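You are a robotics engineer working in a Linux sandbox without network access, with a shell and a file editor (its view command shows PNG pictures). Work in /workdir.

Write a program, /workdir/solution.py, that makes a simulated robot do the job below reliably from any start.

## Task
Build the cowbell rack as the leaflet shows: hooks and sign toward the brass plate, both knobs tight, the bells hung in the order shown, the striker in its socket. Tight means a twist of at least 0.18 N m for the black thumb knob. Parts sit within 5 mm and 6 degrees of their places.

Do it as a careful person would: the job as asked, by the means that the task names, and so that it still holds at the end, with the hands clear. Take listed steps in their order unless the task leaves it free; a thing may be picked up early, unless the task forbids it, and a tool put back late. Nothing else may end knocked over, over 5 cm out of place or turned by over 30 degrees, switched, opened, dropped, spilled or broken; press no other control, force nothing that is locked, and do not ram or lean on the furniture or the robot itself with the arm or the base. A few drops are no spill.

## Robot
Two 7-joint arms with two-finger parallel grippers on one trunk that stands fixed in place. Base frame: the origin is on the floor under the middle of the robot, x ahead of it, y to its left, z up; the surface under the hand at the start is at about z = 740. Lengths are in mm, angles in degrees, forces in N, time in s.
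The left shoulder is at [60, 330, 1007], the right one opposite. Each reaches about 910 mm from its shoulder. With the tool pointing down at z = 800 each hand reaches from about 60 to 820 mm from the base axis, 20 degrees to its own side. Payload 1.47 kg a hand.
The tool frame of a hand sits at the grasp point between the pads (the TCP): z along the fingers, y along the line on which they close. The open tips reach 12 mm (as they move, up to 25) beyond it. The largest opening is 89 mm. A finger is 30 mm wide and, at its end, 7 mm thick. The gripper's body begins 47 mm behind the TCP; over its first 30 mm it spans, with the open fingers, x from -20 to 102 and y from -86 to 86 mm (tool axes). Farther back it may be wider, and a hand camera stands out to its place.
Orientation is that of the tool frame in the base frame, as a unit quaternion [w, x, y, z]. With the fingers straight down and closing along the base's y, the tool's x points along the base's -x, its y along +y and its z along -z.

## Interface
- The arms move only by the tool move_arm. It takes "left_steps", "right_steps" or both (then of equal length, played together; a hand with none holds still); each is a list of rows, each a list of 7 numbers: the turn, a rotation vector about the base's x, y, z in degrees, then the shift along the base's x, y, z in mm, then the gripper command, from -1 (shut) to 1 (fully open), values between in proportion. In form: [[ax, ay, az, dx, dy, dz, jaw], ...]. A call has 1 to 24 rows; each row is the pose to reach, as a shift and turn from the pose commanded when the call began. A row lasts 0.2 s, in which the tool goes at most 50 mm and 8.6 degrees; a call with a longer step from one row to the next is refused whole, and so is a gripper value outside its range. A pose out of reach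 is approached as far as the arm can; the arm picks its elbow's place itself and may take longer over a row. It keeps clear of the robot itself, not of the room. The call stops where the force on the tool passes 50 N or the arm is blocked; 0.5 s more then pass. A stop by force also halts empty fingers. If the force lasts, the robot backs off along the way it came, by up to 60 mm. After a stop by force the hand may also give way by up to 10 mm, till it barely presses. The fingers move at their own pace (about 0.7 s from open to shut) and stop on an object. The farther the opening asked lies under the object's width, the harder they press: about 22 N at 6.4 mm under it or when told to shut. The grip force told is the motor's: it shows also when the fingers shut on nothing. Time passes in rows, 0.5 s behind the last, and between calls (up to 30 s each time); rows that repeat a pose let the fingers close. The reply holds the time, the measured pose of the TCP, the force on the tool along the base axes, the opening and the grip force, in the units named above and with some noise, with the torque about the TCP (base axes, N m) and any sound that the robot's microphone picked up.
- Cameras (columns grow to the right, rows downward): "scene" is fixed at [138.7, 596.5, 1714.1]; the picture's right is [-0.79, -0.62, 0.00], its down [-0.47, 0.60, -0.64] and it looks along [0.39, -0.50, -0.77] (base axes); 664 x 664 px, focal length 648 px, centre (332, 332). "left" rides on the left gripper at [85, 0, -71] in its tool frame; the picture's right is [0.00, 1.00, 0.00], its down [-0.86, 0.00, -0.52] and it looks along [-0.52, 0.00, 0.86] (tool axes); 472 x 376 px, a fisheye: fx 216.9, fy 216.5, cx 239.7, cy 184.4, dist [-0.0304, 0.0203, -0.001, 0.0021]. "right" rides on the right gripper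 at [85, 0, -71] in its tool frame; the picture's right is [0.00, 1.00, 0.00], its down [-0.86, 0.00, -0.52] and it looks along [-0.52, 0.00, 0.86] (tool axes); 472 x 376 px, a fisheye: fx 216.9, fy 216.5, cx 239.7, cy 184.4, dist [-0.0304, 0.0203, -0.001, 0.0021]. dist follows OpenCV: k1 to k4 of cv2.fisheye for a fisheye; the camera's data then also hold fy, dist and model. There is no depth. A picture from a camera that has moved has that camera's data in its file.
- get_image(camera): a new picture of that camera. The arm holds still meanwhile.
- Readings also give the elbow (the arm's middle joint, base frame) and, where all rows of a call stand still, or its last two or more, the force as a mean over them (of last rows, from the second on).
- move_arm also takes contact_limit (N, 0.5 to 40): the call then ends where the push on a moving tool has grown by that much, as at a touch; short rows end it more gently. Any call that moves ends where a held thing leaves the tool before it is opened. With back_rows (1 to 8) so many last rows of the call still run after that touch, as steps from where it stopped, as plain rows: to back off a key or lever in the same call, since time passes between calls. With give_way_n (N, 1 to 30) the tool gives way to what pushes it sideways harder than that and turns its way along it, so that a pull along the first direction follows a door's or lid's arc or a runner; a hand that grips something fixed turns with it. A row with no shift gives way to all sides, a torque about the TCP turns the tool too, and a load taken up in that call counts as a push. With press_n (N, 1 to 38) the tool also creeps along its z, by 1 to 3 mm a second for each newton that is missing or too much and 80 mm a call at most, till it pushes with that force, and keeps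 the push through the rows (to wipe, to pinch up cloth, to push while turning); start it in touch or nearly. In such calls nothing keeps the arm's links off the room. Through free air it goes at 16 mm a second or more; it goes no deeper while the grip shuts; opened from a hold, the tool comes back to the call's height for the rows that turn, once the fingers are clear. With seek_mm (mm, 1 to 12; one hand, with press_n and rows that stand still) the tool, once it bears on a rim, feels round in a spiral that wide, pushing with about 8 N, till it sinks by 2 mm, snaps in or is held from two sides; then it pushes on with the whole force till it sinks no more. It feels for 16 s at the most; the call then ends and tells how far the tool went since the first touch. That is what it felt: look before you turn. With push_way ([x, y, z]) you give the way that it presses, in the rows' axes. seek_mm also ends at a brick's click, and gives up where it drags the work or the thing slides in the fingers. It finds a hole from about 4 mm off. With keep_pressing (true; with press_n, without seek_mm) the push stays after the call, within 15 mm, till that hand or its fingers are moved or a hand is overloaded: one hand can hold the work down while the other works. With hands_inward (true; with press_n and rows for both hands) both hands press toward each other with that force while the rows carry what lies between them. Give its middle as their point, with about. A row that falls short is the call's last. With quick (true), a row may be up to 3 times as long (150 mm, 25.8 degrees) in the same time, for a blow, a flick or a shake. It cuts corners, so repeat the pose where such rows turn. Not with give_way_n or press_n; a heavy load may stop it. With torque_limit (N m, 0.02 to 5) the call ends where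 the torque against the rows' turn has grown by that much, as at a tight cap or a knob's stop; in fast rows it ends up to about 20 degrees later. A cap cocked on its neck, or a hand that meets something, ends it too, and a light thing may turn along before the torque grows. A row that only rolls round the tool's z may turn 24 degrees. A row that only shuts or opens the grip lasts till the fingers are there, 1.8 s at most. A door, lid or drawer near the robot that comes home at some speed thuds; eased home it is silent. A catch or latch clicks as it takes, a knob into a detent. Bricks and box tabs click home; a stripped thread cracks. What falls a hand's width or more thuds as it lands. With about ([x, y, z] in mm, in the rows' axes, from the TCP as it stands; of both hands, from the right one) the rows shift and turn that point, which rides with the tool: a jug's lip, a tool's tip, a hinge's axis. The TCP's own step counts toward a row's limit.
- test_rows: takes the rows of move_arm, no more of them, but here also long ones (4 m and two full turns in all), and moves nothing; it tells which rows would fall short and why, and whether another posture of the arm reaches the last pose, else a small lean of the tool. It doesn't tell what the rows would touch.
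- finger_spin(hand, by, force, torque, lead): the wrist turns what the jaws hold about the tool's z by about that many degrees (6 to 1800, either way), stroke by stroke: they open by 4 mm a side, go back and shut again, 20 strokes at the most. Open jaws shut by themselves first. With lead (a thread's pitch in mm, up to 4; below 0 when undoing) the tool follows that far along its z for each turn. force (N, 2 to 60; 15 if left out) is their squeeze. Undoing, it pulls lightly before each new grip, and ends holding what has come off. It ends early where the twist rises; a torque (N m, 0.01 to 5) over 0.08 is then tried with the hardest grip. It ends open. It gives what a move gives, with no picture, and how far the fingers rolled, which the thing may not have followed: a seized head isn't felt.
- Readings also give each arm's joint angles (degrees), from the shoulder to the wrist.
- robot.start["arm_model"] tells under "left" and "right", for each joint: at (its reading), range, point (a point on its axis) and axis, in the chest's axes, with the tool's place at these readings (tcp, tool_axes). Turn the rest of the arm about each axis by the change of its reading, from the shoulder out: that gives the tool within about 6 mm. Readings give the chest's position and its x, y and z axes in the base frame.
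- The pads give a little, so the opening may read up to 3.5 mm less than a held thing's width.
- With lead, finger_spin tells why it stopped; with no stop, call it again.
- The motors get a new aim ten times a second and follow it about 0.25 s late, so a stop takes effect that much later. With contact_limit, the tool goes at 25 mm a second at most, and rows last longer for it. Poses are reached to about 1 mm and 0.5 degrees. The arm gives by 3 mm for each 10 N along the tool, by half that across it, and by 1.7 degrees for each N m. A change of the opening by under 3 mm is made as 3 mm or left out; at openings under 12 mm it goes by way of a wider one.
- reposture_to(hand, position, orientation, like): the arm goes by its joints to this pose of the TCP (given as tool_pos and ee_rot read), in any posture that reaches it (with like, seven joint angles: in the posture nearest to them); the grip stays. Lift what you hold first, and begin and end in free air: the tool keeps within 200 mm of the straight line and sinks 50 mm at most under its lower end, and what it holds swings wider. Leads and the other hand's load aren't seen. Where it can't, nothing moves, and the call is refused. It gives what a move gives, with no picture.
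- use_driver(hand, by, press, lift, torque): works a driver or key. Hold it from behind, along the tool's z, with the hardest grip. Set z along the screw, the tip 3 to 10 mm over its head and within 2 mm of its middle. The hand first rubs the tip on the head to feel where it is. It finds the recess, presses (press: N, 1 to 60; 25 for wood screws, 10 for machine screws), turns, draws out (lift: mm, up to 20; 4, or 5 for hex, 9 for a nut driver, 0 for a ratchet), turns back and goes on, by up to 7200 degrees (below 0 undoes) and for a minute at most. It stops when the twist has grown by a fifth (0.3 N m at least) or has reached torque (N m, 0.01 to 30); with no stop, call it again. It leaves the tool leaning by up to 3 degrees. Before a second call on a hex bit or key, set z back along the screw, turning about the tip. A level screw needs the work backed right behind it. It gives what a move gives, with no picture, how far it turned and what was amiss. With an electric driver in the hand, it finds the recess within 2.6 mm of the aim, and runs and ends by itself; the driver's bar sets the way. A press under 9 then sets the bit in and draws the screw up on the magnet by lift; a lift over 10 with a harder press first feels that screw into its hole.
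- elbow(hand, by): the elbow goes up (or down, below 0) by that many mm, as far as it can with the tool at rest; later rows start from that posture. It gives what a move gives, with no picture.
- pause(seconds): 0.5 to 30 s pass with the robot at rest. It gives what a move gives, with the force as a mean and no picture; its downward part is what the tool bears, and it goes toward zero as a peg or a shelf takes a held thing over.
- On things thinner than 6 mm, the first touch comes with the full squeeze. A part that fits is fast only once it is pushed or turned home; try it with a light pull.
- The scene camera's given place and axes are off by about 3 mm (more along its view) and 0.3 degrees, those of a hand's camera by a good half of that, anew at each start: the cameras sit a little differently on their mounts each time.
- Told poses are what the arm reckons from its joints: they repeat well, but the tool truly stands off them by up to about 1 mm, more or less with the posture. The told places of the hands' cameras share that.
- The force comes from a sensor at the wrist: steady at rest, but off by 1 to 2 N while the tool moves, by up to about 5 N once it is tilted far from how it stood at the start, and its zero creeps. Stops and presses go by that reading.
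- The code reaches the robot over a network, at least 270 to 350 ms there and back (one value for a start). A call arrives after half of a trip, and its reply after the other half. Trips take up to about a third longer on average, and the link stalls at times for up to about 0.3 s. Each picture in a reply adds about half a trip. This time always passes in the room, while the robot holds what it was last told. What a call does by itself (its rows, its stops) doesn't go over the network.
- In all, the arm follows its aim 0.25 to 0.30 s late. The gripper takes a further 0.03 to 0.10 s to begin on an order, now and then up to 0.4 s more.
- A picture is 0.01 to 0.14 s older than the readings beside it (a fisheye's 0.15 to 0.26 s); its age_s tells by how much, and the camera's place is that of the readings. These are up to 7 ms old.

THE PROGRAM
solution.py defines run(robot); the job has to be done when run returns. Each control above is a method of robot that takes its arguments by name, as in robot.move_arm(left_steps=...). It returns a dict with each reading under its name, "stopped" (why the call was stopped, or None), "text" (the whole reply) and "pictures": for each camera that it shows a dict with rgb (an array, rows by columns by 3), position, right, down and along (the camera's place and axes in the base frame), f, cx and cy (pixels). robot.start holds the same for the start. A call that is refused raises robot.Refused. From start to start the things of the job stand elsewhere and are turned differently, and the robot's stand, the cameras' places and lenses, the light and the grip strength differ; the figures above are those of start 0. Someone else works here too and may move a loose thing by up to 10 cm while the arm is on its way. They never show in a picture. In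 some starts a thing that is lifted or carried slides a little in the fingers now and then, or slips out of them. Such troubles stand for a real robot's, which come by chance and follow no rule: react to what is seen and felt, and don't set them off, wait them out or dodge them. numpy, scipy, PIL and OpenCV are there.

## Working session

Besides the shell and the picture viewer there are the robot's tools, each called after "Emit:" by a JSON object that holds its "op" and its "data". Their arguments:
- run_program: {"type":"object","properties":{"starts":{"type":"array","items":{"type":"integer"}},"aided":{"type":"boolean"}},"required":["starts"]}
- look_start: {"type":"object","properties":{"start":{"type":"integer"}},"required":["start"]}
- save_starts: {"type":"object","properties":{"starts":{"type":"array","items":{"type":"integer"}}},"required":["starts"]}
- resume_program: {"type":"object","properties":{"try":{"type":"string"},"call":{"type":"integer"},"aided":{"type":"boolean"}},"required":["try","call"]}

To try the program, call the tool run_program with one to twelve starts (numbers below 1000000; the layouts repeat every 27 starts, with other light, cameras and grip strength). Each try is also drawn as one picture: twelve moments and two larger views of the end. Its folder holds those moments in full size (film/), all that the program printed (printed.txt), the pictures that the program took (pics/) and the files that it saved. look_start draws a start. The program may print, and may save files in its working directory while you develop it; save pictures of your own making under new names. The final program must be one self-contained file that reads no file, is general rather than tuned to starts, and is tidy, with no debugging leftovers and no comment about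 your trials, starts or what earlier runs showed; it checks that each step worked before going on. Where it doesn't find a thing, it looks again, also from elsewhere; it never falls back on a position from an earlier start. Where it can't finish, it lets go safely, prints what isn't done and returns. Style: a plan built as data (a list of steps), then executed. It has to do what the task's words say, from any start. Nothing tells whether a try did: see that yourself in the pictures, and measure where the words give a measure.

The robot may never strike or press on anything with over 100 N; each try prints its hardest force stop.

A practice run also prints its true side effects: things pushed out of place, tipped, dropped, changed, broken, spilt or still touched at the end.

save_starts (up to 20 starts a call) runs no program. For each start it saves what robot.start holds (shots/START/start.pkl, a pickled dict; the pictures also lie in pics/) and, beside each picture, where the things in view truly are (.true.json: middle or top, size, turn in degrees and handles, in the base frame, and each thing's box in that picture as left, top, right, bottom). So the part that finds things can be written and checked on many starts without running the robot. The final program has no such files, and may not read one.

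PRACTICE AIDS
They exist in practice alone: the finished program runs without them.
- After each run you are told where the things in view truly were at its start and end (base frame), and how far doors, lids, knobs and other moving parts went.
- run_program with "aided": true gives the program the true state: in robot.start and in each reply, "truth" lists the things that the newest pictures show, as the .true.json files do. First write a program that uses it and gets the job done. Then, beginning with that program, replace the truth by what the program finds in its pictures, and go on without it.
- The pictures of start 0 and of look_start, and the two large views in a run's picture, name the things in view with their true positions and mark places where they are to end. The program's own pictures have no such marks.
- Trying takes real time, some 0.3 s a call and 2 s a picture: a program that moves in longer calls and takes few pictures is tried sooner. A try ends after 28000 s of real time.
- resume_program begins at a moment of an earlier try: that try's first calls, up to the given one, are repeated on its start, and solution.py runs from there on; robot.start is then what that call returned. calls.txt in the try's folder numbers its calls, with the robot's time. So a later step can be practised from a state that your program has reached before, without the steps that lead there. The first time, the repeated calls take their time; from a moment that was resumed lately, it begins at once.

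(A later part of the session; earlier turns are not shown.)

```bash
cd /workdir && cat src/50_planning.py src/55_sliding.py
```

```text
# ---------------------------------------------------------------------------------------------------- planning

PARK = {hand: pose((330, 450 * SIDE[hand], 1070), tool_axes(0)) for hand in HANDS}
WAY_ROOM, WAY_HEIGHT, RELAY_COST = 18.0, TABLE + 95, 130.0
STANCE_SCALE = np.array([1, 1, 1, 2.5, 3, 3])

# Where on the pads a pinch may lie, along the tool's x and z, and what that costs.
PAD_SPOTS = ((0, 10, 0), (0, 17.5, 8), (-7, 17.5, 25), (7, 17.5, 25), (-9, 21, 60), (9, 21, 60))


@dataclass(eq=False)
class Grasp:
    """A way to hold a thing: the tool's pose in its frame, and how far the fingers must back off to clear it."""
    frame: np.ndarray
    pinch: Pinch
    back: float
    cost: float = 0.0


@dataclass(eq=False)
class Station:
    """A pose at which a thing is taken or left, and the shifts by which it comes clear of there."""
    frame: np.ndarray
    way: np.ndarray
    cost: float = 0.0
    most_lean: float = MOST_LEAN


@dataclass(eq=False)
class Leg:
    """One carry, between poses of the thing that are twins of the stations'."""
    hand: str
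    grasp: Grasp
    start: np.ndarray
    end: np.ndarray
    target: Station


@lru_cache(maxsize=None)
def grasps_of(kind):
    grasps, boxes = [], kind.shape.boxes
    for pinch in kind.pinches:
        options = []
        for side, angle, (aside, depth, cost) in product((1, -1), range(0, 360, 10), PAD_SPOTS):
            y = side * np.eye(3)[pinch.axis]
            z = turn(angle * y) @ np.roll(y, 1)
            frame = pose(pinch.centre, np.c_[np.cross(y, z), y, z]) @ pose((-aside, 0, -depth))
            points = carry(inverse(frame), kind.shape.edges[0])
            back = 37 - points[abs(points[:, 0]) < 28, 2].min(initial=0)
            options.append(Grasp(frame, pinch, back, pinch.cost + cost))
        frames, halves = gripper(pinch.opening, pinch.width + 6).boxes
        room = clearance((np.array([grasp.frame for grasp in options])[:, None] @ frames, halves), boxes)
        grasps += [grasp for grasp, free in zip(options, room > 2.5) if free and grasp.back < 125]
    return grasps


def cheapest_chain(costs, grasp_costs, station_costs, targets):
    """The cheapest carries from the first station to a target, as (from, to, grasp), and their cost."""
    best, chains = np.r_[0, np.full(len(costs) - 1, np.inf)], [[]] * len(costs)
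    for _ in range(4):
        taken = best[:, None] + costs
        origins, totals = taken.argmin(0), taken.min(0) + grasp_costs + costs + station_costs[:, None]
        chains = [chains[origins[g]] + [(origins[g], to, g)] if totals[to, g] < best[to] else chains[to]
                  for to, g in enumerate(totals.argmin(1))]
        best = np.minimum(best, totals.min(1))
    end = 1 + np.argmin(best[1:1 + targets])
    return chains[end], best[end]


class Scene:
    """The things' poses and the table's bounds, and what a hand can do among them while the other is parked."""

    def __init__(self, things, table):
        self.things, self.table = things, table
        self.random = np.random.default_rng(0)

    def obstacles(self, hand, *leave_out):
        middle, (depth, width) = self.table.mean(0), np.ptp(self.table, axis=0) / 2
        room = [box(None, depth + 10, width + 10, TABLE - 60, TABLE, middle)]
        room += [box(None, depth + 150, 50, TABLE, TABLE + 300, middle + (0, side * (width + 80))) for side in (-1, 1)]
        room += [box(None, 90, 90, TABLE, TABLE + 300, shoulder(arm)) for arm in HANDS]
        things = [(KINDS[name].shape, frame) for name, frame in without(self.things, *leave_out).items()]
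        frames, halves = boxes_of([(Shape(room), np.eye(4)), *things])
        idle = HANDS[hand == 'left']
        arm, arm_halves = Postures(idle, PARK[idle][None]).boxes(gripper(FULL_OPENING))
        return np.concatenate([frames, arm[0]]), np.concatenate([halves, arm_halves + 25])

    def grasp_costs(self, hand, name, grasps, station, check=True):
        """What each grasp costs at a station, with the twin that suits it best; `check` looks for collisions too."""
        tools = (station.frame @ KINDS[name].twins)[:, None] @ np.array([grasp.frame for grasp in grasps])
        costs = np.full(tools.shape[:2], np.inf)
        twin, index = np.nonzero(-tools[..., 2, 2] > np.cos(np.radians(station.most_lean)))
        tools, backs = tools[twin, index], np.array([grasp.back for grasp in grasps])[index]
        stops = np.stack([tools, backed(tools, backs), *(shifted(tools, shift) for shift in station.way)])
        postures = Postures(hand, stops.reshape(-1, 4, 4))
        strain = np.where(postures.slack() > 0, postures.strain(), np.inf).reshape(stops.shape[:2]).max(0)
        obstacles = self.obstacles(hand, name) if check else None
        for pinch in KINDS[name].pinches if check else ():
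            chosen = np.isfinite(strain) & np.array([grasp.pinch is pinch for grasp in grasps])[index]
            shape = gripper(pinch.opening, pinch.width)
            room = clearance(Postures(hand, stops[:, chosen].reshape(-1, 4, 4)).boxes(shape), obstacles, 14)
            room = room.reshape(len(stops), -1).min(0)
            strain[chosen] += np.where(room > 2, 2.5 * (14 - room), np.inf)
        costs[twin, index] = strain
        return costs.min(0), costs.argmin(0)

    def carry_plan(self, name, source, targets, hold=None, doubt=0.0):
        """The first leg of the best way to bring a thing to a target, if need be by putting it down in between.

        `hold` is the hand and the grasp, if it is held already; `doubt` shuffles the choice after a failure.
        """
        kind = KINDS[name]
        grasps = grasps_of(kind) + ([hold[1]] if hold else [])
        own = np.tile([grasp.cost for grasp in grasps], 2) + self.random.uniform(0, doubt, 2 * len(grasps))
        stations, known, checked = [source, *targets], {}, set()
        if hold:
            for arm, hand in enumerate(HANDS):
                held = (np.arange(len(grasps)) == len(grasps) - 1) & (hand == hold[0])
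                known[0, arm] = np.where(held, 0, np.inf), np.zeros(len(grasps), int)
            checked = set(known)
        for relayed in (False, True):
            stations += self.relays(name) if relayed else []
            for i, arm in product(range(len(stations)), range(2)):
                if (i, arm) not in known:
                    known[i, arm] = self.grasp_costs(HANDS[arm], name, grasps, stations[i], False)
            extra = np.array([station.cost for station in stations]) + self.random.uniform(0, doubt, len(stations))
            while True:
                costs = np.array([np.r_[known[i, 0][0], known[i, 1][0]] for i in range(len(stations))])
                chain, total = cheapest_chain(costs, own, extra, len(targets))
                unchecked = {(i, g // len(grasps)) for *ends, g in chain for i in ends} - checked
                for i, arm in unchecked:
                    known[i, arm] = self.grasp_costs(HANDS[arm], name, grasps, stations[i])
                checked |= unchecked
                if not unchecked:
                    break
            if chain and (relayed or total < RELAY_COST + 60):
                arm, g = divmod(chain[0][2], len(grasps))
                ends = [stations[i].frame @ kind.twins[known[i, arm][1][g]] for i in chain[0][:2]]
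                return Leg(HANDS[arm], grasps[g], *ends, stations[chain[0][1]])
        raise Trouble(f'no hand can bring the {name} to its place')

    def relays(self, name, keep_out=None):
        """Good places to put a thing down at, on the table or on the base, but not on the points to keep out of."""
        kind, cells = KINDS[name], grid(self.table, 5)
        size = len(np.unique(cells[:, 1])), len(np.unique(cells[:, 0]))
        solids = [carry(frame, np.vstack(rings)) for other, frame in without(self.things, name).items()
                  for _, *rings in KINDS[other].shape.solids] + ([] if keep_out is None else [keep_out])
        levels = {TABLE: inside(self.table, cells) > 20}
        if keep_out is None and 'base' in self.things:
            levels[TABLE + PLATE - 0.8] = inside(PLATE_BOUNDS, carry(inverse(self.things['base']), cells)) > 0
        rooms = []
        for level, free in levels.items():
            free = np.uint8(free).reshape(size)
            for solid in solids:
                if solid[:, 2].max() > level + 0.6:
                    cv2.fillConvexPoly(free, cv2.convexHull(np.int32(np.rint((solid[:, :2] - self.table[0]) / 5))), 0)
            rooms.append(5 * cv2.distanceTransform(free, cv2.DIST_L2, 5))
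        spots = np.concatenate([cells[::3] * (1, 1, 0) + level * UP for level in levels])
        far = [(length((spots - shoulder(hand))[:, :2]) - 600).clip(0) for hand in HANDS]
        near = 0.03 * length(spots - self.things[name][:3, 3]) + 0.3 * (450 - spots[:, 0]).clip(0)
        stations = []
        for rest in kind.rests[:kind.stands]:
            for yaw in np.arange(0, 360 / kind.folds if abs(rest[2, 2]) > 0.99 else 360, 30 - 15 * (name == 'beam')):
                frame = standing(0, 0, 0, yaw) @ rest
                outline = carry(frame, kind.shape.edges[0][::len(kind.shape.edges[0]) // 60])
                pixels = (cells[::3, None, :2] + outline[:, :2] - self.table[0]) / 5
                room = np.concatenate([View.pick(image, pixels).min(1) for image in rooms])
                crowded = np.where(room > 12, (55 - room).clip(0), np.inf)
                for best in {np.argmin(crowded + near + 0.4 * reach) for reach in (*far, sum(far))}:
                    if np.isfinite(crowded[best]):
                        stations.append(Station(shifted(frame, spots[best]), 30 * UP[None], RELAY_COST + crowded[best]))
        return stations

    def route(self, hand, start, goal, opening, held=None, grip=None):
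        """Stances by way of which the tool goes from one pose to another, up first and clear of everything."""
        obstacles, shape = self.obstacles(hand, held), gripper(opening)
        load = held and boxes_of([(KINDS[held].shape, grip)])
        ends = np.array([stance_of(hand, start), stance_of(hand, goal)])

        def margins(stances):
            postures = Postures(hand, tools_at(stances))
            frames, halves = boxes = postures.boxes(shape, load)
            lowest = (frames[..., 2, 3] - dot(abs(frames[..., 2, :3]), halves)).min(1)
            return np.c_[clearance(boxes, obstacles) - WAY_ROOM, postures.slack(), lowest - WAY_HEIGHT]

        def free(stances):
            away = (stances[:, None] - ends) * STANCE_SCALE
            gains = np.dstack([0.15 * length(away), 0.05 * length(away), 2 * length(away[..., :2]).clip(35) - 70])
            return np.all(margins(stances) >= (at_ends - 2 + gains).min(1).clip(None, 0), 1)

        at_ends = margins(ends)
        raised = [np.r_[end[:3] + rise * UP + inward * unit((shoulder(hand) - end[:3]) * (1, 1, 0)), end[3:]]
                  for end in ends for rise in (35, 70, 120, 190) for inward in (0, 30)]
        for count, spread in ((30, 0.6), (90, 1.2)):
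            loose = ends[0] + self.random.uniform(0, 1, (6 * count, 1)) * (ends[1] - ends[0])
            loose += self.random.normal(size=loose.shape) * spread * np.array([100, 100, 0, 50, 15, 15])
            loose[:, 2] = self.random.uniform(WAY_HEIGHT, 1150, len(loose))
            nodes = np.vstack([raised, loose])
            nodes = np.vstack([ends, nodes[free(nodes)][:count + len(raised)]])
            lengths, tried = length((nodes[:, None] - nodes) * STANCE_SCALE) + 60, set()
            while True:
                before = dijkstra(lengths, indices=1, return_predecessors=True)[1]
                path = [0]
                while path[-1] > 1 or len(path) == 1:
                    path.append(before[path[-1]])
                if path[-1] < 0:
                    break
                for a, b in set(zip(path, path[1:])) - tried:
                    tried.add((a, b))
                    if not free(np.linspace(nodes[a], nodes[b], int(lengths[a, b] / 10))).all():
                        lengths[a, b] = lengths[b, a] = np.inf
                if np.isfinite(lengths[path[:-1], path[1:]]).all():
                    return nodes[path]
        raise Trouble(f'the {hand} hand finds no clear way')

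    def vantages(self, point, distance, tools, seen_from, subject=None):
        """Hands and poses, best first, from which a camera sees a point well and not as it was seen before."""
        leans = [(0, 0, 0), *(turn(way * UP)[:, 0] * lean for way in range(0, 360, 45) for lean in (20, 40))]
        axes = np.array([tool_axes(yaw, lean) for yaw in range(0, 360, 20) for lean in leans])
        sights, options = axes @ CAMERA[:3, 2], []
        for (hand, tool), span in product(tools.items(), (distance, 1.3 * distance, 1.7 * distance)):
            eyes = point - span * sights
            postures = Postures(hand, pose(eyes - axes @ CAMERA[:3, 3], axes))
            costs = (0.4 * postures.strain() + abs(angle_between(sights, -UP) - 35) + 60 * span / distance
                     + 0.06 * length(postures.tools[:, :3, 3] - tool[:3, 3]) + 0.1 * length(turn_of(axes @ tool[:3, :3].T))
                     + sum(2 * (55 - angle_between(eyes - point, eye - point)).clip(0) for eye in seen_from)
                     + 25 * (gap(tool, PARK[hand])[0] < 5)
                     + 150 * hidden(point, eyes, screens_of(without(self.things, subject))))
            fine = (postures.slack() > 8) & (postures.tools[:, 2, 3] > TABLE + 70)
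            fine &= clearance(postures.boxes(gripper(FULL_OPENING)), self.obstacles(hand)) >= 25
            options += [(cost, hand, frame) for cost, frame in zip(costs[fine], postures.tools[fine])]
        return [option[1:] for option in sorted(options, key=lambda option: option[0])]
# ---------------------------------------------------------------------------------------------------- sliding the base

def buildable(scene, base):
    """Whether the hands reach every place of the rack with ease if the base stands at this pose."""
    things = {'base': base, 'leaflet': scene.things['leaflet'], 'holder': scene.things['holder']}
    stages = []
    for step in PLAN:
        stages.append((step, step.station(things), Scene(dict(things), scene.table)))
        things[step.part] = stages[-1][1].frame
    for check, (step, station, stage) in product((False, True), sorted(stages, key=lambda s: s[1].most_lean)):
        grasps = grasps_of(KINDS[step.part])
        costs = (stage.grasp_costs(hand, step.part, grasps, station, check)[0] + [grasp.cost for grasp in grasps]
                 for hand in sorted(HANDS, key=lambda hand: -SIDE[hand] * station.frame[1, 3]))
        if not any(cost.min() < 125 for cost in costs):
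            return False
    return True


def pulled(base, first, second, drift):
    """The base's pose when its ends have come so far toward the robot, straight across it or drifting aside."""
    way = turn(drift * UP) @ base[:3, 1] * -np.sign(base[0, 1])
    a, b = carry(base, [(-POST_X, 0, 0), (POST_X, 0, 0)]) + np.outer((first, second), way)
    return standing(*(a + b) / 2, bearing(b - a))


def slide_goal(scene):
    """The nearest pose of the base at which the rack can be built, and the poses that it passes on the way."""
    base, shape = scene.things['base'], KINDS['base'].shape
    fixtures = boxes_of([(KINDS[name].shape, scene.things[name]) for name in ('leaflet', 'holder')])
    pulls = [(a, b, drift) for a, b in product(range(0, 300, 15), repeat=2) for drift in (0, -20, 20) if abs(a - b) < 110]
    for a, b, drift in sorted(pulls, key=lambda pull: max(pull[:2]) + 0.5 * min(pull[:2]) + 2 * abs(pull[2])):
        way = np.array([pulled(base, share * (a + 12), share * (b + 12), drift) for share in np.linspace(0, 1, 9)])
        room = clearance((way[:, None] @ shape.boxes[0], shape.boxes[1]), fixtures)
        if (room.min() > min(room[0] - 1, 12) and inside(scene.table, carry(way[-1], shape.corners)).min() > 0
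                and buildable(scene, pulled(base, a, b, drift))):
            return way
    raise Trouble('there is no place in reach for the base')


def stroke(scene, goal):
    """The next pull toward the goal, with shut fingers behind a socket or the plate: hand, first and last pose."""
    base, fingers_at = scene.things['base'], gripper(4).edges[0]
    side = np.sign(base[0, 1])
    behind = side * base[:3, 1]
    ends = np.array([(-POST_X, 0, 0), (POST_X, 0, 0)])
    needs = carry(goal, ends) - carry(base, ends)
    end = np.argmax(needs @ -behind)
    pull = unit(needs[end] * (1, 1, 0)) * min(length(needs[end]), np.ptp(needs @ behind) + 45, 90)
    hooks = (((ends[end, 0], POST_Y + side * 15.3, SOCKET_TOP), PLATE), ((ends[end, 0] * 0.9, side * 62, PLATE), 0))
    options = []
    for hand, (edge, floor), yaw, lean, share in product(HANDS, hooks, range(0, 360, 90), range(0, 56, 5), (1, 0.5)):
        edge = carry(base, edge)
        axes = tool_axes(bearing(behind) + yaw, lean * unit(np.cross(edge - shoulder(hand), UP)))
        points = fingers_at @ axes.T
        height = TABLE + floor + 5 - points[:, 2].min()
        low = points[points[:, 2] + height < edge[2] + 2]
        at = edge + (5 - (low @ behind).min()) * behind - (low @ base[:3, 0]).mean() * base[:3, 0]
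        first = pose((*at[:2], height), axes)
        last = shifted(first, share * pull - 5 * behind)
        postures = Postures(hand, np.array([first, shifted(first, 45 * UP), last, shifted(last, 45 * UP)]))
        if postures.slack().min() > 0:
            boxes = postures.boxes(gripper(4))
            room = min(clearance(boxes, scene.obstacles(hand), 14)[:2].min(),
                       clearance(boxes, scene.obstacles(hand, 'base'), 14).min())
            if room > 2.5:
                options.append((postures.strain().max() + 25 * (yaw % 180 > 0) - 5 * room - 80 * share, hand, first, last))
    if not options:
        raise Trouble('no hand can get behind the base')
    return min(options, key=lambda option: option[0])[1:]
```

```bash
cd /workdir && cat src/60_arms.py src/70_job.py src/80_plan.py src/90_run.py
```

```text
# ---------------------------------------------------------------------------------------------------- the arms

class Arms:
    """The robot, moved by poses of its tools."""

    def __init__(self, robot):
        self.robot, self.readings = robot, robot.start
        self.jaws = dict.fromkeys(HANDS, FULL_OPENING)
        self.mounts = {hand: Mount() for hand in HANDS}

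    def call(self, control, **arguments):
        """Works a control, and tells why it stopped early, if it did."""
        try:
            self.readings = getattr(self.robot, control)(**arguments)
        except self.robot.Refused as refusal:
            raise Trouble(f'{control} was refused: {refusal}') from None
        return self.readings['stopped'] or ''

    def tool(self, hand):
        w, x, y, z = self.readings[f'{hand}_ee_rot']
        return pose(self.readings[f'{hand}_tool_pos'], Rotation.from_quat((x, y, z, w)).as_matrix())

    def width(self, hand):
        return self.readings[f'{hand}_grip_width']

    def parked(self, hand):
        return max(gap(self.tool(hand), PARK[hand])) < 5

    def look(self, hand):
        picture = self.robot.get_image(camera=hand)['pictures'][hand]
        return View(picture, self.mounts[hand], [(fingers(round(self.width(hand))), self.tool(hand), 1.0)])

    def play(self, hand, tools, **options):
        """One call that takes the tool through the poses and lets it come to rest."""
        start, tools = self.tool(hand), np.array([*tools, tools[-1], tools[-1]])
        rows = np.c_[turn_of(tools[:, :3, :3] @ start[:3, :3].T), tools[:, :3, 3] - start[:3, 3],
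                     np.full(len(tools), min(2 * self.jaws[hand] / FULL_OPENING - 1, 1))]
        stopped = self.call('move_arm', **{f'{hand}_steps': rows.tolist()}, **options)
        if 'left the tool' in stopped:
            raise Trouble(f'a part slipped out of the {hand} hand')
        return stopped

    def way(self, hand, goal):
        """The tool's stance and its change on the shortest way to a pose."""
        start = stance_of(hand, self.tool(hand))
        change = stance_of(hand, goal) - start
        change[3] = wrap(change[3])
        return start, change

    def move(self, hand, goal, exact=False):
        """Moves straight through free air, setting off and arriving softly."""
        for _ in range(3 if exact else 1):
            start, change = self.way(hand, goal)
            count = 1 + int(max(length(change[:3]) / 28, (abs(change[3]) + length(change[4:])) / 5))
            shares = (1 - np.cos(np.arange(1, count + 1) * np.pi / count)) / 2
            if self.play(hand, tools_at(start + shares[:, None] * change)):
                raise Trouble(f'the {hand} arm was stopped on its way')
            distance, angle = gap(self.tool(hand), goal)
            if distance < 0.35 and angle < 0.2:
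                break
        if distance > 5 or angle > 3:
            raise Trouble(f'the {hand} arm fell short')

    def travel(self, hand, stances):
        for start, end in zip(stances, stances[1:]):
            change = end - start
            count = 1 + int(max(length(change[:3]) / 560, (abs(change[3]) + length(change[4:])) / 98))
            for stance in np.linspace(start, end, count + 1)[1:]:
                self.move(hand, tools_at(stance))

    def feel(self, hand, goal, limit):
        """Moves slowly toward a pose until the tool meets so many newtons; tells how far it stays from it."""
        start, change = self.way(hand, goal)
        count = min(1 + int(length(change[:3]) / 4), 22)
        self.play(hand, tools_at(np.linspace(start, start + change, count + 1)[1:]), contact_limit=limit)
        return gap(self.tool(hand), goal)[0]

    def seek(self, hand, force):
        """Presses down and feels round for a hole."""
        self.play(hand, [self.tool(hand)], press_n=force, seek_mm=4, push_way=[0, 0, -1])

    def set_jaws(self, hand, opening):
        self.jaws[hand] = opening
        self.play(hand, [self.tool(hand)])

    def straighten(self, hand):
        """Takes the arm, which is high up and free, to its parking pose with the elbow up and nothing wound."""
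        x, y, z, w = Rotation.from_matrix(PARK[hand][:3, :3]).as_quat()
        self.call('reposture_to', hand=hand, position=PARK[hand][:3, 3].tolist(), orientation=[w, x, y, z],
                  like=[-24, -35, 0, 130, 0, 85, -24])

    def wound(self, hand):
        """Whether the arm has drifted far from its plain posture."""
        joints = self.readings[f'{hand}_joint angles']
        return max(abs(joints[0]), abs(joints[2]), abs(joints[4])) > 100
# ---------------------------------------------------------------------------------------------------- the job

# Where each hand looks from at first: x, y to its own side, and the yaw.
SURVEY = ((490, 370, 70), (670, 280, 0), (620, 80, -60), (460, 110, -130))
IN_HOLDER = {'first post': -60, 'second post': 60, 'striker': 0}


@dataclass(eq=False)
class Hold:
    name: str
    hand: str
    grasp: Grasp


class Job:
    """What is known of the things, and the work on them."""

    def __init__(self, robot):
        self.arms, self.scene, self.hold = Arms(robot), Scene({}, None), None
        self.begun, self.built, self.doubted, self.failures = set(), [], set(), 0

    @property
    def things(self):
        """The things' poses, with a held one where the hand has it now."""
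        if self.hold:
            self.scene.things[self.hold.name] = self.arms.tool(self.hold.hand) @ inverse(self.hold.grasp.frame)
        return self.scene.things

    # ------------------------------------------------------------------------------------------------ getting about

    def go(self, hand, goal, opening=FULL_OPENING):
        """Brings a hand to a pose, round everything that is known; the other hand is parked first."""
        other = HANDS[hand == 'left']
        if not self.arms.parked(other):
            self.park(other)
        if self.arms.wound(hand) and not self.hold:
            self.park(hand)
        self.travel(hand, goal, opening)

    def travel(self, hand, goal, opening):
        start, width = self.arms.tool(hand), round(self.arms.width(hand))
        if self.hold:
            stances = self.scene.route(hand, start, goal, width, self.hold.name, inverse(self.hold.grasp.frame))
        else:
            stances = self.scene.route(hand, start, goal, max(width, 4))
        self.arms.travel(hand, stances)
        if not self.hold and abs(opening - self.arms.jaws[hand]) > 1:
            self.arms.set_jaws(hand, opening)

    def park(self, hand):
        self.travel(hand, PARK[hand], FULL_OPENING)
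        if self.arms.wound(hand):
            self.arms.straighten(hand)

    # ------------------------------------------------------------------------------------------------ looking

    def survey(self):
        """Looks over the whole table from high up, and finds everything on it."""
        views = []
        for hand in HANDS:
            tool = self.arms.tool(hand)
            self.arms.play(hand, [shifted(tool, UP * share * max(1050 - tool[2, 3], 0)) for share in (0.3, 0.7, 1)])
            self.arms.straighten(hand)
        for hand in HANDS:
            for x, y, yaw in SURVEY:
                tool = pose((x, y * SIDE[hand], 995), tool_axes(yaw * SIDE[hand]) @ turn((0, 25, 0)))
                self.arms.travel(hand, [stance_of(hand, self.arms.tool(hand)), stance_of(hand, tool)])
                views.append(self.arms.look(hand))
            self.arms.travel(hand, [stance_of(hand, frame) for frame in (self.arms.tool(hand), PARK[hand])])
        self.scene.table = table_bounds(views)
        for name in KINDS:
            self.things[name], score = self.spot(views, name)
            self.doubted |= {name} if score < LIKELY - 0.05 else set()
            if name in ('base', 'beam', 'second knob'):
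                guesses = [Guess(other, frame, STANDING if other in IN_HOLDER else RESTING)
                           for other, frame in without(self.things, *self.doubted).items()]
                self.things.update(zip((guess.name for guess in guesses), fit(views, guesses, self.things, True)))
        self.doubted = {name for name, frame in self.things.items() if agreement(views, name, frame, self.things) < SURE}

    def spot(self, views, name):
        """A thing's likeliest pose in the views, and how sure it is: where it belongs, or else anywhere."""
        others, best = without(self.things, name, *self.doubted), (None, -1.0)
        for station in self.berths(name):
            found = track(views, Guess(name, station.frame, STANDING), others, self.scene.table)
            best = max(best, found, key=lambda option: option[1])
        if best[1] < SURE:
            best = max(best, search(views, name, others, self.scene.table), key=lambda option: option[1])
        return best

    def berths(self, name):
        """The stations in the holder and on the rack that the thing may be in."""
        berths = [step.station(self.things) for step in PLAN if step.part == name and name in self.begun]
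        if name in IN_HOLDER:
            berths.append(Station(self.things['holder'] @ pose((IN_HOLDER[name], 0, 12)), 45 * UP[None]))
        return berths

    def view_of(self, point, distance, views=(), subject=None):
        """A picture of a point, from another side than the given views'."""
        tools = {hand: self.arms.tool(hand) for hand in HANDS}
        for hand, tool in self.scene.vantages(point, distance, tools, [view.frame[:3, 3] for view in views], subject)[:4]:
            with suppress(Trouble):
                self.go(hand, tool)
                return [self.arms.look(hand)]
        return []

    def find(self, name):
        """Finds a thing that is not where it was thought to be: near there first, then all over the table."""
        middle, (depth, width) = self.scene.table.mean(0), np.ptp(self.scene.table, axis=0)
        sweep = [(*(middle + (x * depth, y * width)), TABLE) for y in (0.36, 0.12, -0.12, -0.36) for x in (-0.3, 0)]
        views, point = [], carry(self.things[name], KINDS[name].shape.core) * (1, 1, 0) + (TABLE + 30) * UP
        for stage in range(4):
            for _ in range(2):
                views += self.view_of(point, 280 if stage == 0 else 200, views, name)
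            for spot in sweep if stage == 2 else ():
                views += self.view_of(np.array(spot), 330)
            frame, score = self.spot(views, name) if views else (self.things[name], 0)
            point = carry(frame, KINDS[name].shape.core)
            if score > (SURE, SURE - 0.05, SURE - 0.05, LIKELY)[stage]:
                self.settle(name, frame)
                return
        raise Trouble(f'the {name} is not to be found')

    def settle(self, name, frame):
        """Notes a thing's new pose; what is built on the base goes with it."""
        if name == 'base':
            change = frame @ inverse(self.things[name])
            self.things.update({part: change @ self.things[part] for part in self.built})
        self.things[name] = frame
        self.doubted.discard(name)

    def measure(self, views, name, freedom=RESTING):
        """Measures a thing that should be near its known pose."""
        frame, score = track(views, Guess(name, self.things[name], freedom), self.things, self.scene.table)
        if score < LIKELY:
            self.doubted.add(name)
            raise Trouble(f'the {name} is not where it was')
        self.settle(name, frame)

    def measure_hold(self, bearer=None):
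        """Measures how the held thing sits in the fingers, and with it the thing that is to bear it."""
        name, hand, grasp = self.hold.name, self.hold.hand, self.hold.grasp
        views = [self.arms.look(hand)]
        anchor = pose(carry(self.things[name], grasp.pinch.centre), self.arms.tool(hand)[:3, :3])
        guess = Guess(name, self.things[name], PINCHED, anchor)
        frame, score = track(views, guess, self.things, self.scene.table)
        if score > LIKELY - 0.1:
            self.hold.grasp = replace(grasp, frame=inverse(frame) @ self.arms.tool(hand))
        if bearer:
            self.measure(views, bearer, LEVEL)

    # ------------------------------------------------------------------------------------------------ handling

    def plan(self, name, targets):
        frame, kind = self.things[name], KINDS[name]
        ways = [berth.way for berth in self.berths(name) if gap(kind.twin_near(frame, berth.frame), berth.frame)[0] < 15]
        source = Station(frame, ways[0] if ways else 30 * UP[None])
        hold = self.hold and (self.hold.hand, self.hold.grasp)
        return source, self.scene.carry_plan(name, source, targets, hold, 25.0 * self.failures)

    def take(self, name, targets):
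        """Picks a thing up with a grasp that suits its way to the targets."""
        source, leg = self.plan(name, targets)
        hand, grasp, pinch = leg.hand, leg.grasp, leg.grasp.pinch
        self.things[name] = leg.start
        self.go(hand, backed(leg.start @ grasp.frame, grasp.back), pinch.opening)
        self.measure([self.arms.look(hand)], name, RESTING if name not in IN_HOLDER else STANDING)
        distance, angle = gap(self.things[name], leg.start)
        if distance > 8 or angle > 12:
            raise Trouble(f'the {name} has moved')
        tool = self.things[name] @ grasp.frame
        self.arms.move(hand, backed(tool, grasp.back))
        if self.arms.feel(hand, tool, 5) < 3:
            self.arms.set_jaws(hand, 0)
        if not -5 - pinch.taper < self.arms.width(hand) - pinch.width < 3:
            self.doubted.add(name)
            self.let_go(hand, grasp)
            raise Trouble(f'the fingers missed the {name}')
        self.hold = Hold(name, hand, grasp)
        for shift in source.way:
            self.arms.move(hand, shifted(tool, shift))
        self.measure_hold()

    def let_go(self, hand, grasp):
        self.scene.things, self.hold = self.things, None
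        self.arms.set_jaws(hand, grasp.pinch.opening)
        self.arms.move(hand, backed(self.arms.tool(hand), grasp.back))

    def put(self, targets, step=None):
        """Carries the held thing on and leaves it; tells whether that was at a target."""
        name, hand = self.hold.name, self.hold.hand
        leg = self.plan(name, targets)[1]
        step, station, frame = step if leg.target in targets else None, leg.target, leg.end
        self.go(hand, shifted(frame, station.way[-1]) @ self.hold.grasp.frame)
        for _ in range(3):
            self.measure_hold(step and step.bearer)
            frame = KINDS[name].twin_near(step.station(self.things).frame, frame) if step else frame
            hover = shifted(frame, station.way[-1]) @ self.hold.grasp.frame
            distance, angle = gap(hover, self.arms.tool(hand))
            if distance > 12 or angle > 6:
                raise Trouble(f'the {name} has slid in the fingers')
            self.arms.move(hand, hover, exact=True)
            if distance < 2.5 and angle < 1.5:
                break
        tool, grasp = frame @ self.hold.grasp.frame, self.hold.grasp
        if not getattr(self, step.fixing if step else 'stand')(hand, tool, station.way):
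            for shift in station.way:
                self.arms.move(hand, shifted(tool, shift))
            raise Trouble(f'the {name} does not go into its place')
        self.let_go(hand, grasp)
        self.doubted.add(name)
        if not step:
            self.measure([self.arms.look(hand)], name)
        return leg.target in targets

    def stand(self, hand, tool, way):
        return self.arms.feel(hand, shifted(tool, -3 * UP), 3) < 7

    def seat(self, hand, tool, way):
        if self.arms.feel(hand, shifted(tool, -4 * UP), 6) > 7:
            self.arms.seek(hand, 10)
        return self.arms.tool(hand)[2, 3] < tool[2, 3] + 3

    def hang(self, hand, tool, way):
        return self.arms.feel(hand, shifted(tool, way[0]), 3) < 2 and self.arms.feel(hand, tool, 3) < 4

    def screw(self, hand, tool, way):
        if self.arms.feel(hand, tool, 4) > 7.7:
            self.arms.seek(hand, 6)
        if self.arms.tool(hand)[2, 3] > tool[2, 3] + 7.7:
            return False
        for _ in range(6):
            if 'torque asked for' in self.arms.call('finger_spin', hand=hand, by=1080, force=20, torque=0.25, lead=1):
                break
        return True

    # ------------------------------------------------------------------------------------------------ the steps

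    def persist(self, work):
        """Repeats a piece of work until it tells that it is done, mending what goes wrong."""
        self.failures = 0
        for _ in range(16):
            try:
                for name in KINDS:
                    if name in self.doubted and not self.hold:
                        self.find(name)
                if work():
                    return
            except Trouble:
                self.failures += 1
                self.recover()
                if self.failures > 7:
                    raise
        raise Trouble('the work makes no headway')

    def recover(self):
        """Notes it if the hand has lost what it held."""
        hold = self.hold
        if hold and self.arms.width(hold.hand) < hold.grasp.pinch.width - hold.grasp.pinch.taper - 5:
            self.scene.things, self.hold = self.things, None
            self.things[hold.name] = shifted(self.things[hold.name], (TABLE - self.things[hold.name][2, 3]) * UP)
            self.doubted.add(hold.name)

    def bring(self, name, targets, step=None):
        if not self.hold:
            self.take(name, targets)
        return self.put(targets, step)

    def misfit(self, step):
        """How far a part is from its place, as a share of what is allowed."""
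        goal, kind = step.station(self.things).frame, KINDS[step.part]
        frame = kind.twin_near(self.things[step.part], goal)
        tilt = angle_between(frame[:3, 2], goal[:3, 2]) if kind.folds == ROUND else gap(frame, goal)[1]
        apart = carry(frame, kind.shape.core) - carry(goal, kind.shape.core)
        return max(length(apart) / 4, tilt / 5, abs(apart[2]) / 2.5)

    def inspect(self, step, views):
        """Measures a part on the rack, with what bears it, and tells whether it is in its place."""
        name = step.part
        point = carry(self.things[name], KINDS[name].shape.middle)
        while len(views) < 2 and (more := self.view_of(point, 170, views, name)):
            views = views + more
        self.measure(views, name, LOOSE)
        guesses = [Guess(name, self.things[name], LOOSE), Guess(step.bearer, self.things[step.bearer], LEVEL)]
        frame, bearer = fit(views, guesses, self.things)
        self.settle(step.bearer, bearer)
        self.settle(name, frame)
        return self.misfit(step) < 1

    def build(self, step):
        def work():
            if self.bring(step.part, [step.station(self.things)], step):
                hand = min(HANDS, key=self.arms.parked)
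                return self.inspect(step, [self.arms.look(hand)])
            return False

        self.begun.add(step.part)
        self.persist(work)
        self.built.append(step.part)

    def draw_base_near(self):
        """Slides the base toward the robot if the hands cannot reach all of the rack, and makes room for that."""
        self.persist(lambda: True)
        if buildable(self.scene, self.things['base']):
            return
        way, shape = slide_goal(self.scene), KINDS['base'].shape
        swept = np.vstack([carry(frame, ring(210, 77, 50)) for frame in way])
        boxes = (way[:, None] @ shape.boxes[0], shape.boxes[1])

        def work():
            for name, frame in without(self.things, 'base', 'leaflet', 'holder').items():
                if clearance(boxes, boxes_of([(KINDS[name].shape, frame)])).min() < 10 or self.hold and self.hold.name == name:
                    targets = self.scene.relays(name, swept)
                    if not targets:
                        raise Trouble(f'there is no room for the {name}')
                    self.bring(name, targets)
                    return False
            if buildable(self.scene, self.things['base']):
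                return True
            self.pull(way[-1])
            return False

        self.persist(work)

    def pull(self, goal):
        hand, first, last = stroke(self.scene, goal)
        before = self.things['base']
        self.go(hand, shifted(first, 45 * UP), 0)
        self.measure([self.arms.look(hand)], 'base')
        if gap(before, self.things['base'])[0] > 2.5:
            return
        self.doubted.add('base')
        if self.arms.feel(hand, first, 5) < 3:
            self.arms.feel(hand, last, 25)
        pull = self.arms.tool(hand)[:3, 3] - first[:3, 3]
        self.arms.move(hand, shifted(self.arms.tool(hand), -5 * unit(pull)))
        self.arms.move(hand, shifted(self.arms.tool(hand), 45 * UP))
        travel = max(length(pull) - 5, 0)
        self.things['base'] = pulled(before, *((travel, 0) if carry(inverse(before), first[:3, 3])[0] < 0 else (0, travel)), 0)
# ---------------------------------------------------------------------------------------------------- the plan

@dataclass(eq=False)
class Step:
    """A part, its place on the part that bears it, the shifts that lead away from there, and how it is fixed."""
    part: str
    bearer: str
    place: tuple
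    way: tuple
    fixing: str = 'seat'
    studs: tuple = ()

    def station(self, things):
        frame = things[self.bearer] @ pose(self.place)
        if self.studs and set(self.studs) <= set(things):
            a, b = (carry(things[post], (0, 0, POST_HEIGHT + 20)) for post in self.studs)
            if length((a + b) / 2 - frame[:3, 3] - 20 * UP) < 8:
                frame = standing(*(a + b)[:2] / 2, frame[2, 3], bearing((b - a) * np.sign((b - a) @ frame[:3, 0])))
        return Station(frame, np.array(self.way, float) @ frame[:3, :3].T,
                       most_lean=4 if self.fixing == 'screw' else MOST_LEAN)


def hanging(bell, hook):
    top = KINDS[bell].shape.corners[:, 2].max()
    return Step(bell, 'beam', (HOOKS_X[hook], -37, 15.5 - top), ((0, 0, 13), (0, -42, 13)), 'hang')


PLAN = [
    Step('first post', 'base', (-POST_X, POST_Y, PLATE), ((0, 0, 48),)),
    Step('second post', 'base', (POST_X, POST_Y, PLATE), ((0, 0, 48),)),
    Step('beam', 'base', (0, POST_Y, PLATE + POST_HEIGHT), ((0, 0, 42),), studs=('first post', 'second post')),
    Step('first knob', 'beam', (-POST_X, 0, BEAM_HEIGHT), ((0, 0, 32),), 'screw'),
    Step('second knob', 'beam', (POST_X, 0, BEAM_HEIGHT), ((0, 0, 32),), 'screw'),
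    Step('sign', 'beam', (0, 0, BEAM_HEIGHT), ((0, 0, 26),)),
    hanging('red bell', 0),
    hanging('yellow bell', 1),
    hanging('green bell', 2),
    hanging('white bell', 3),
    Step('striker', 'base', (*STRIKER_AT, PLATE), ((0, 0, 46),)),
]
def run(robot):
    job = Job(robot)
    try:
        job.survey()
        job.draw_base_near()
        for step in PLAN:
            job.build(step)
    except Trouble as trouble:
        print('Not done:', ', '.join(step.part for step in PLAN if step.part not in job.built), '-', trouble)
    for hand in HANDS:
        if not job.arms.parked(hand):
            job.park(hand)
```

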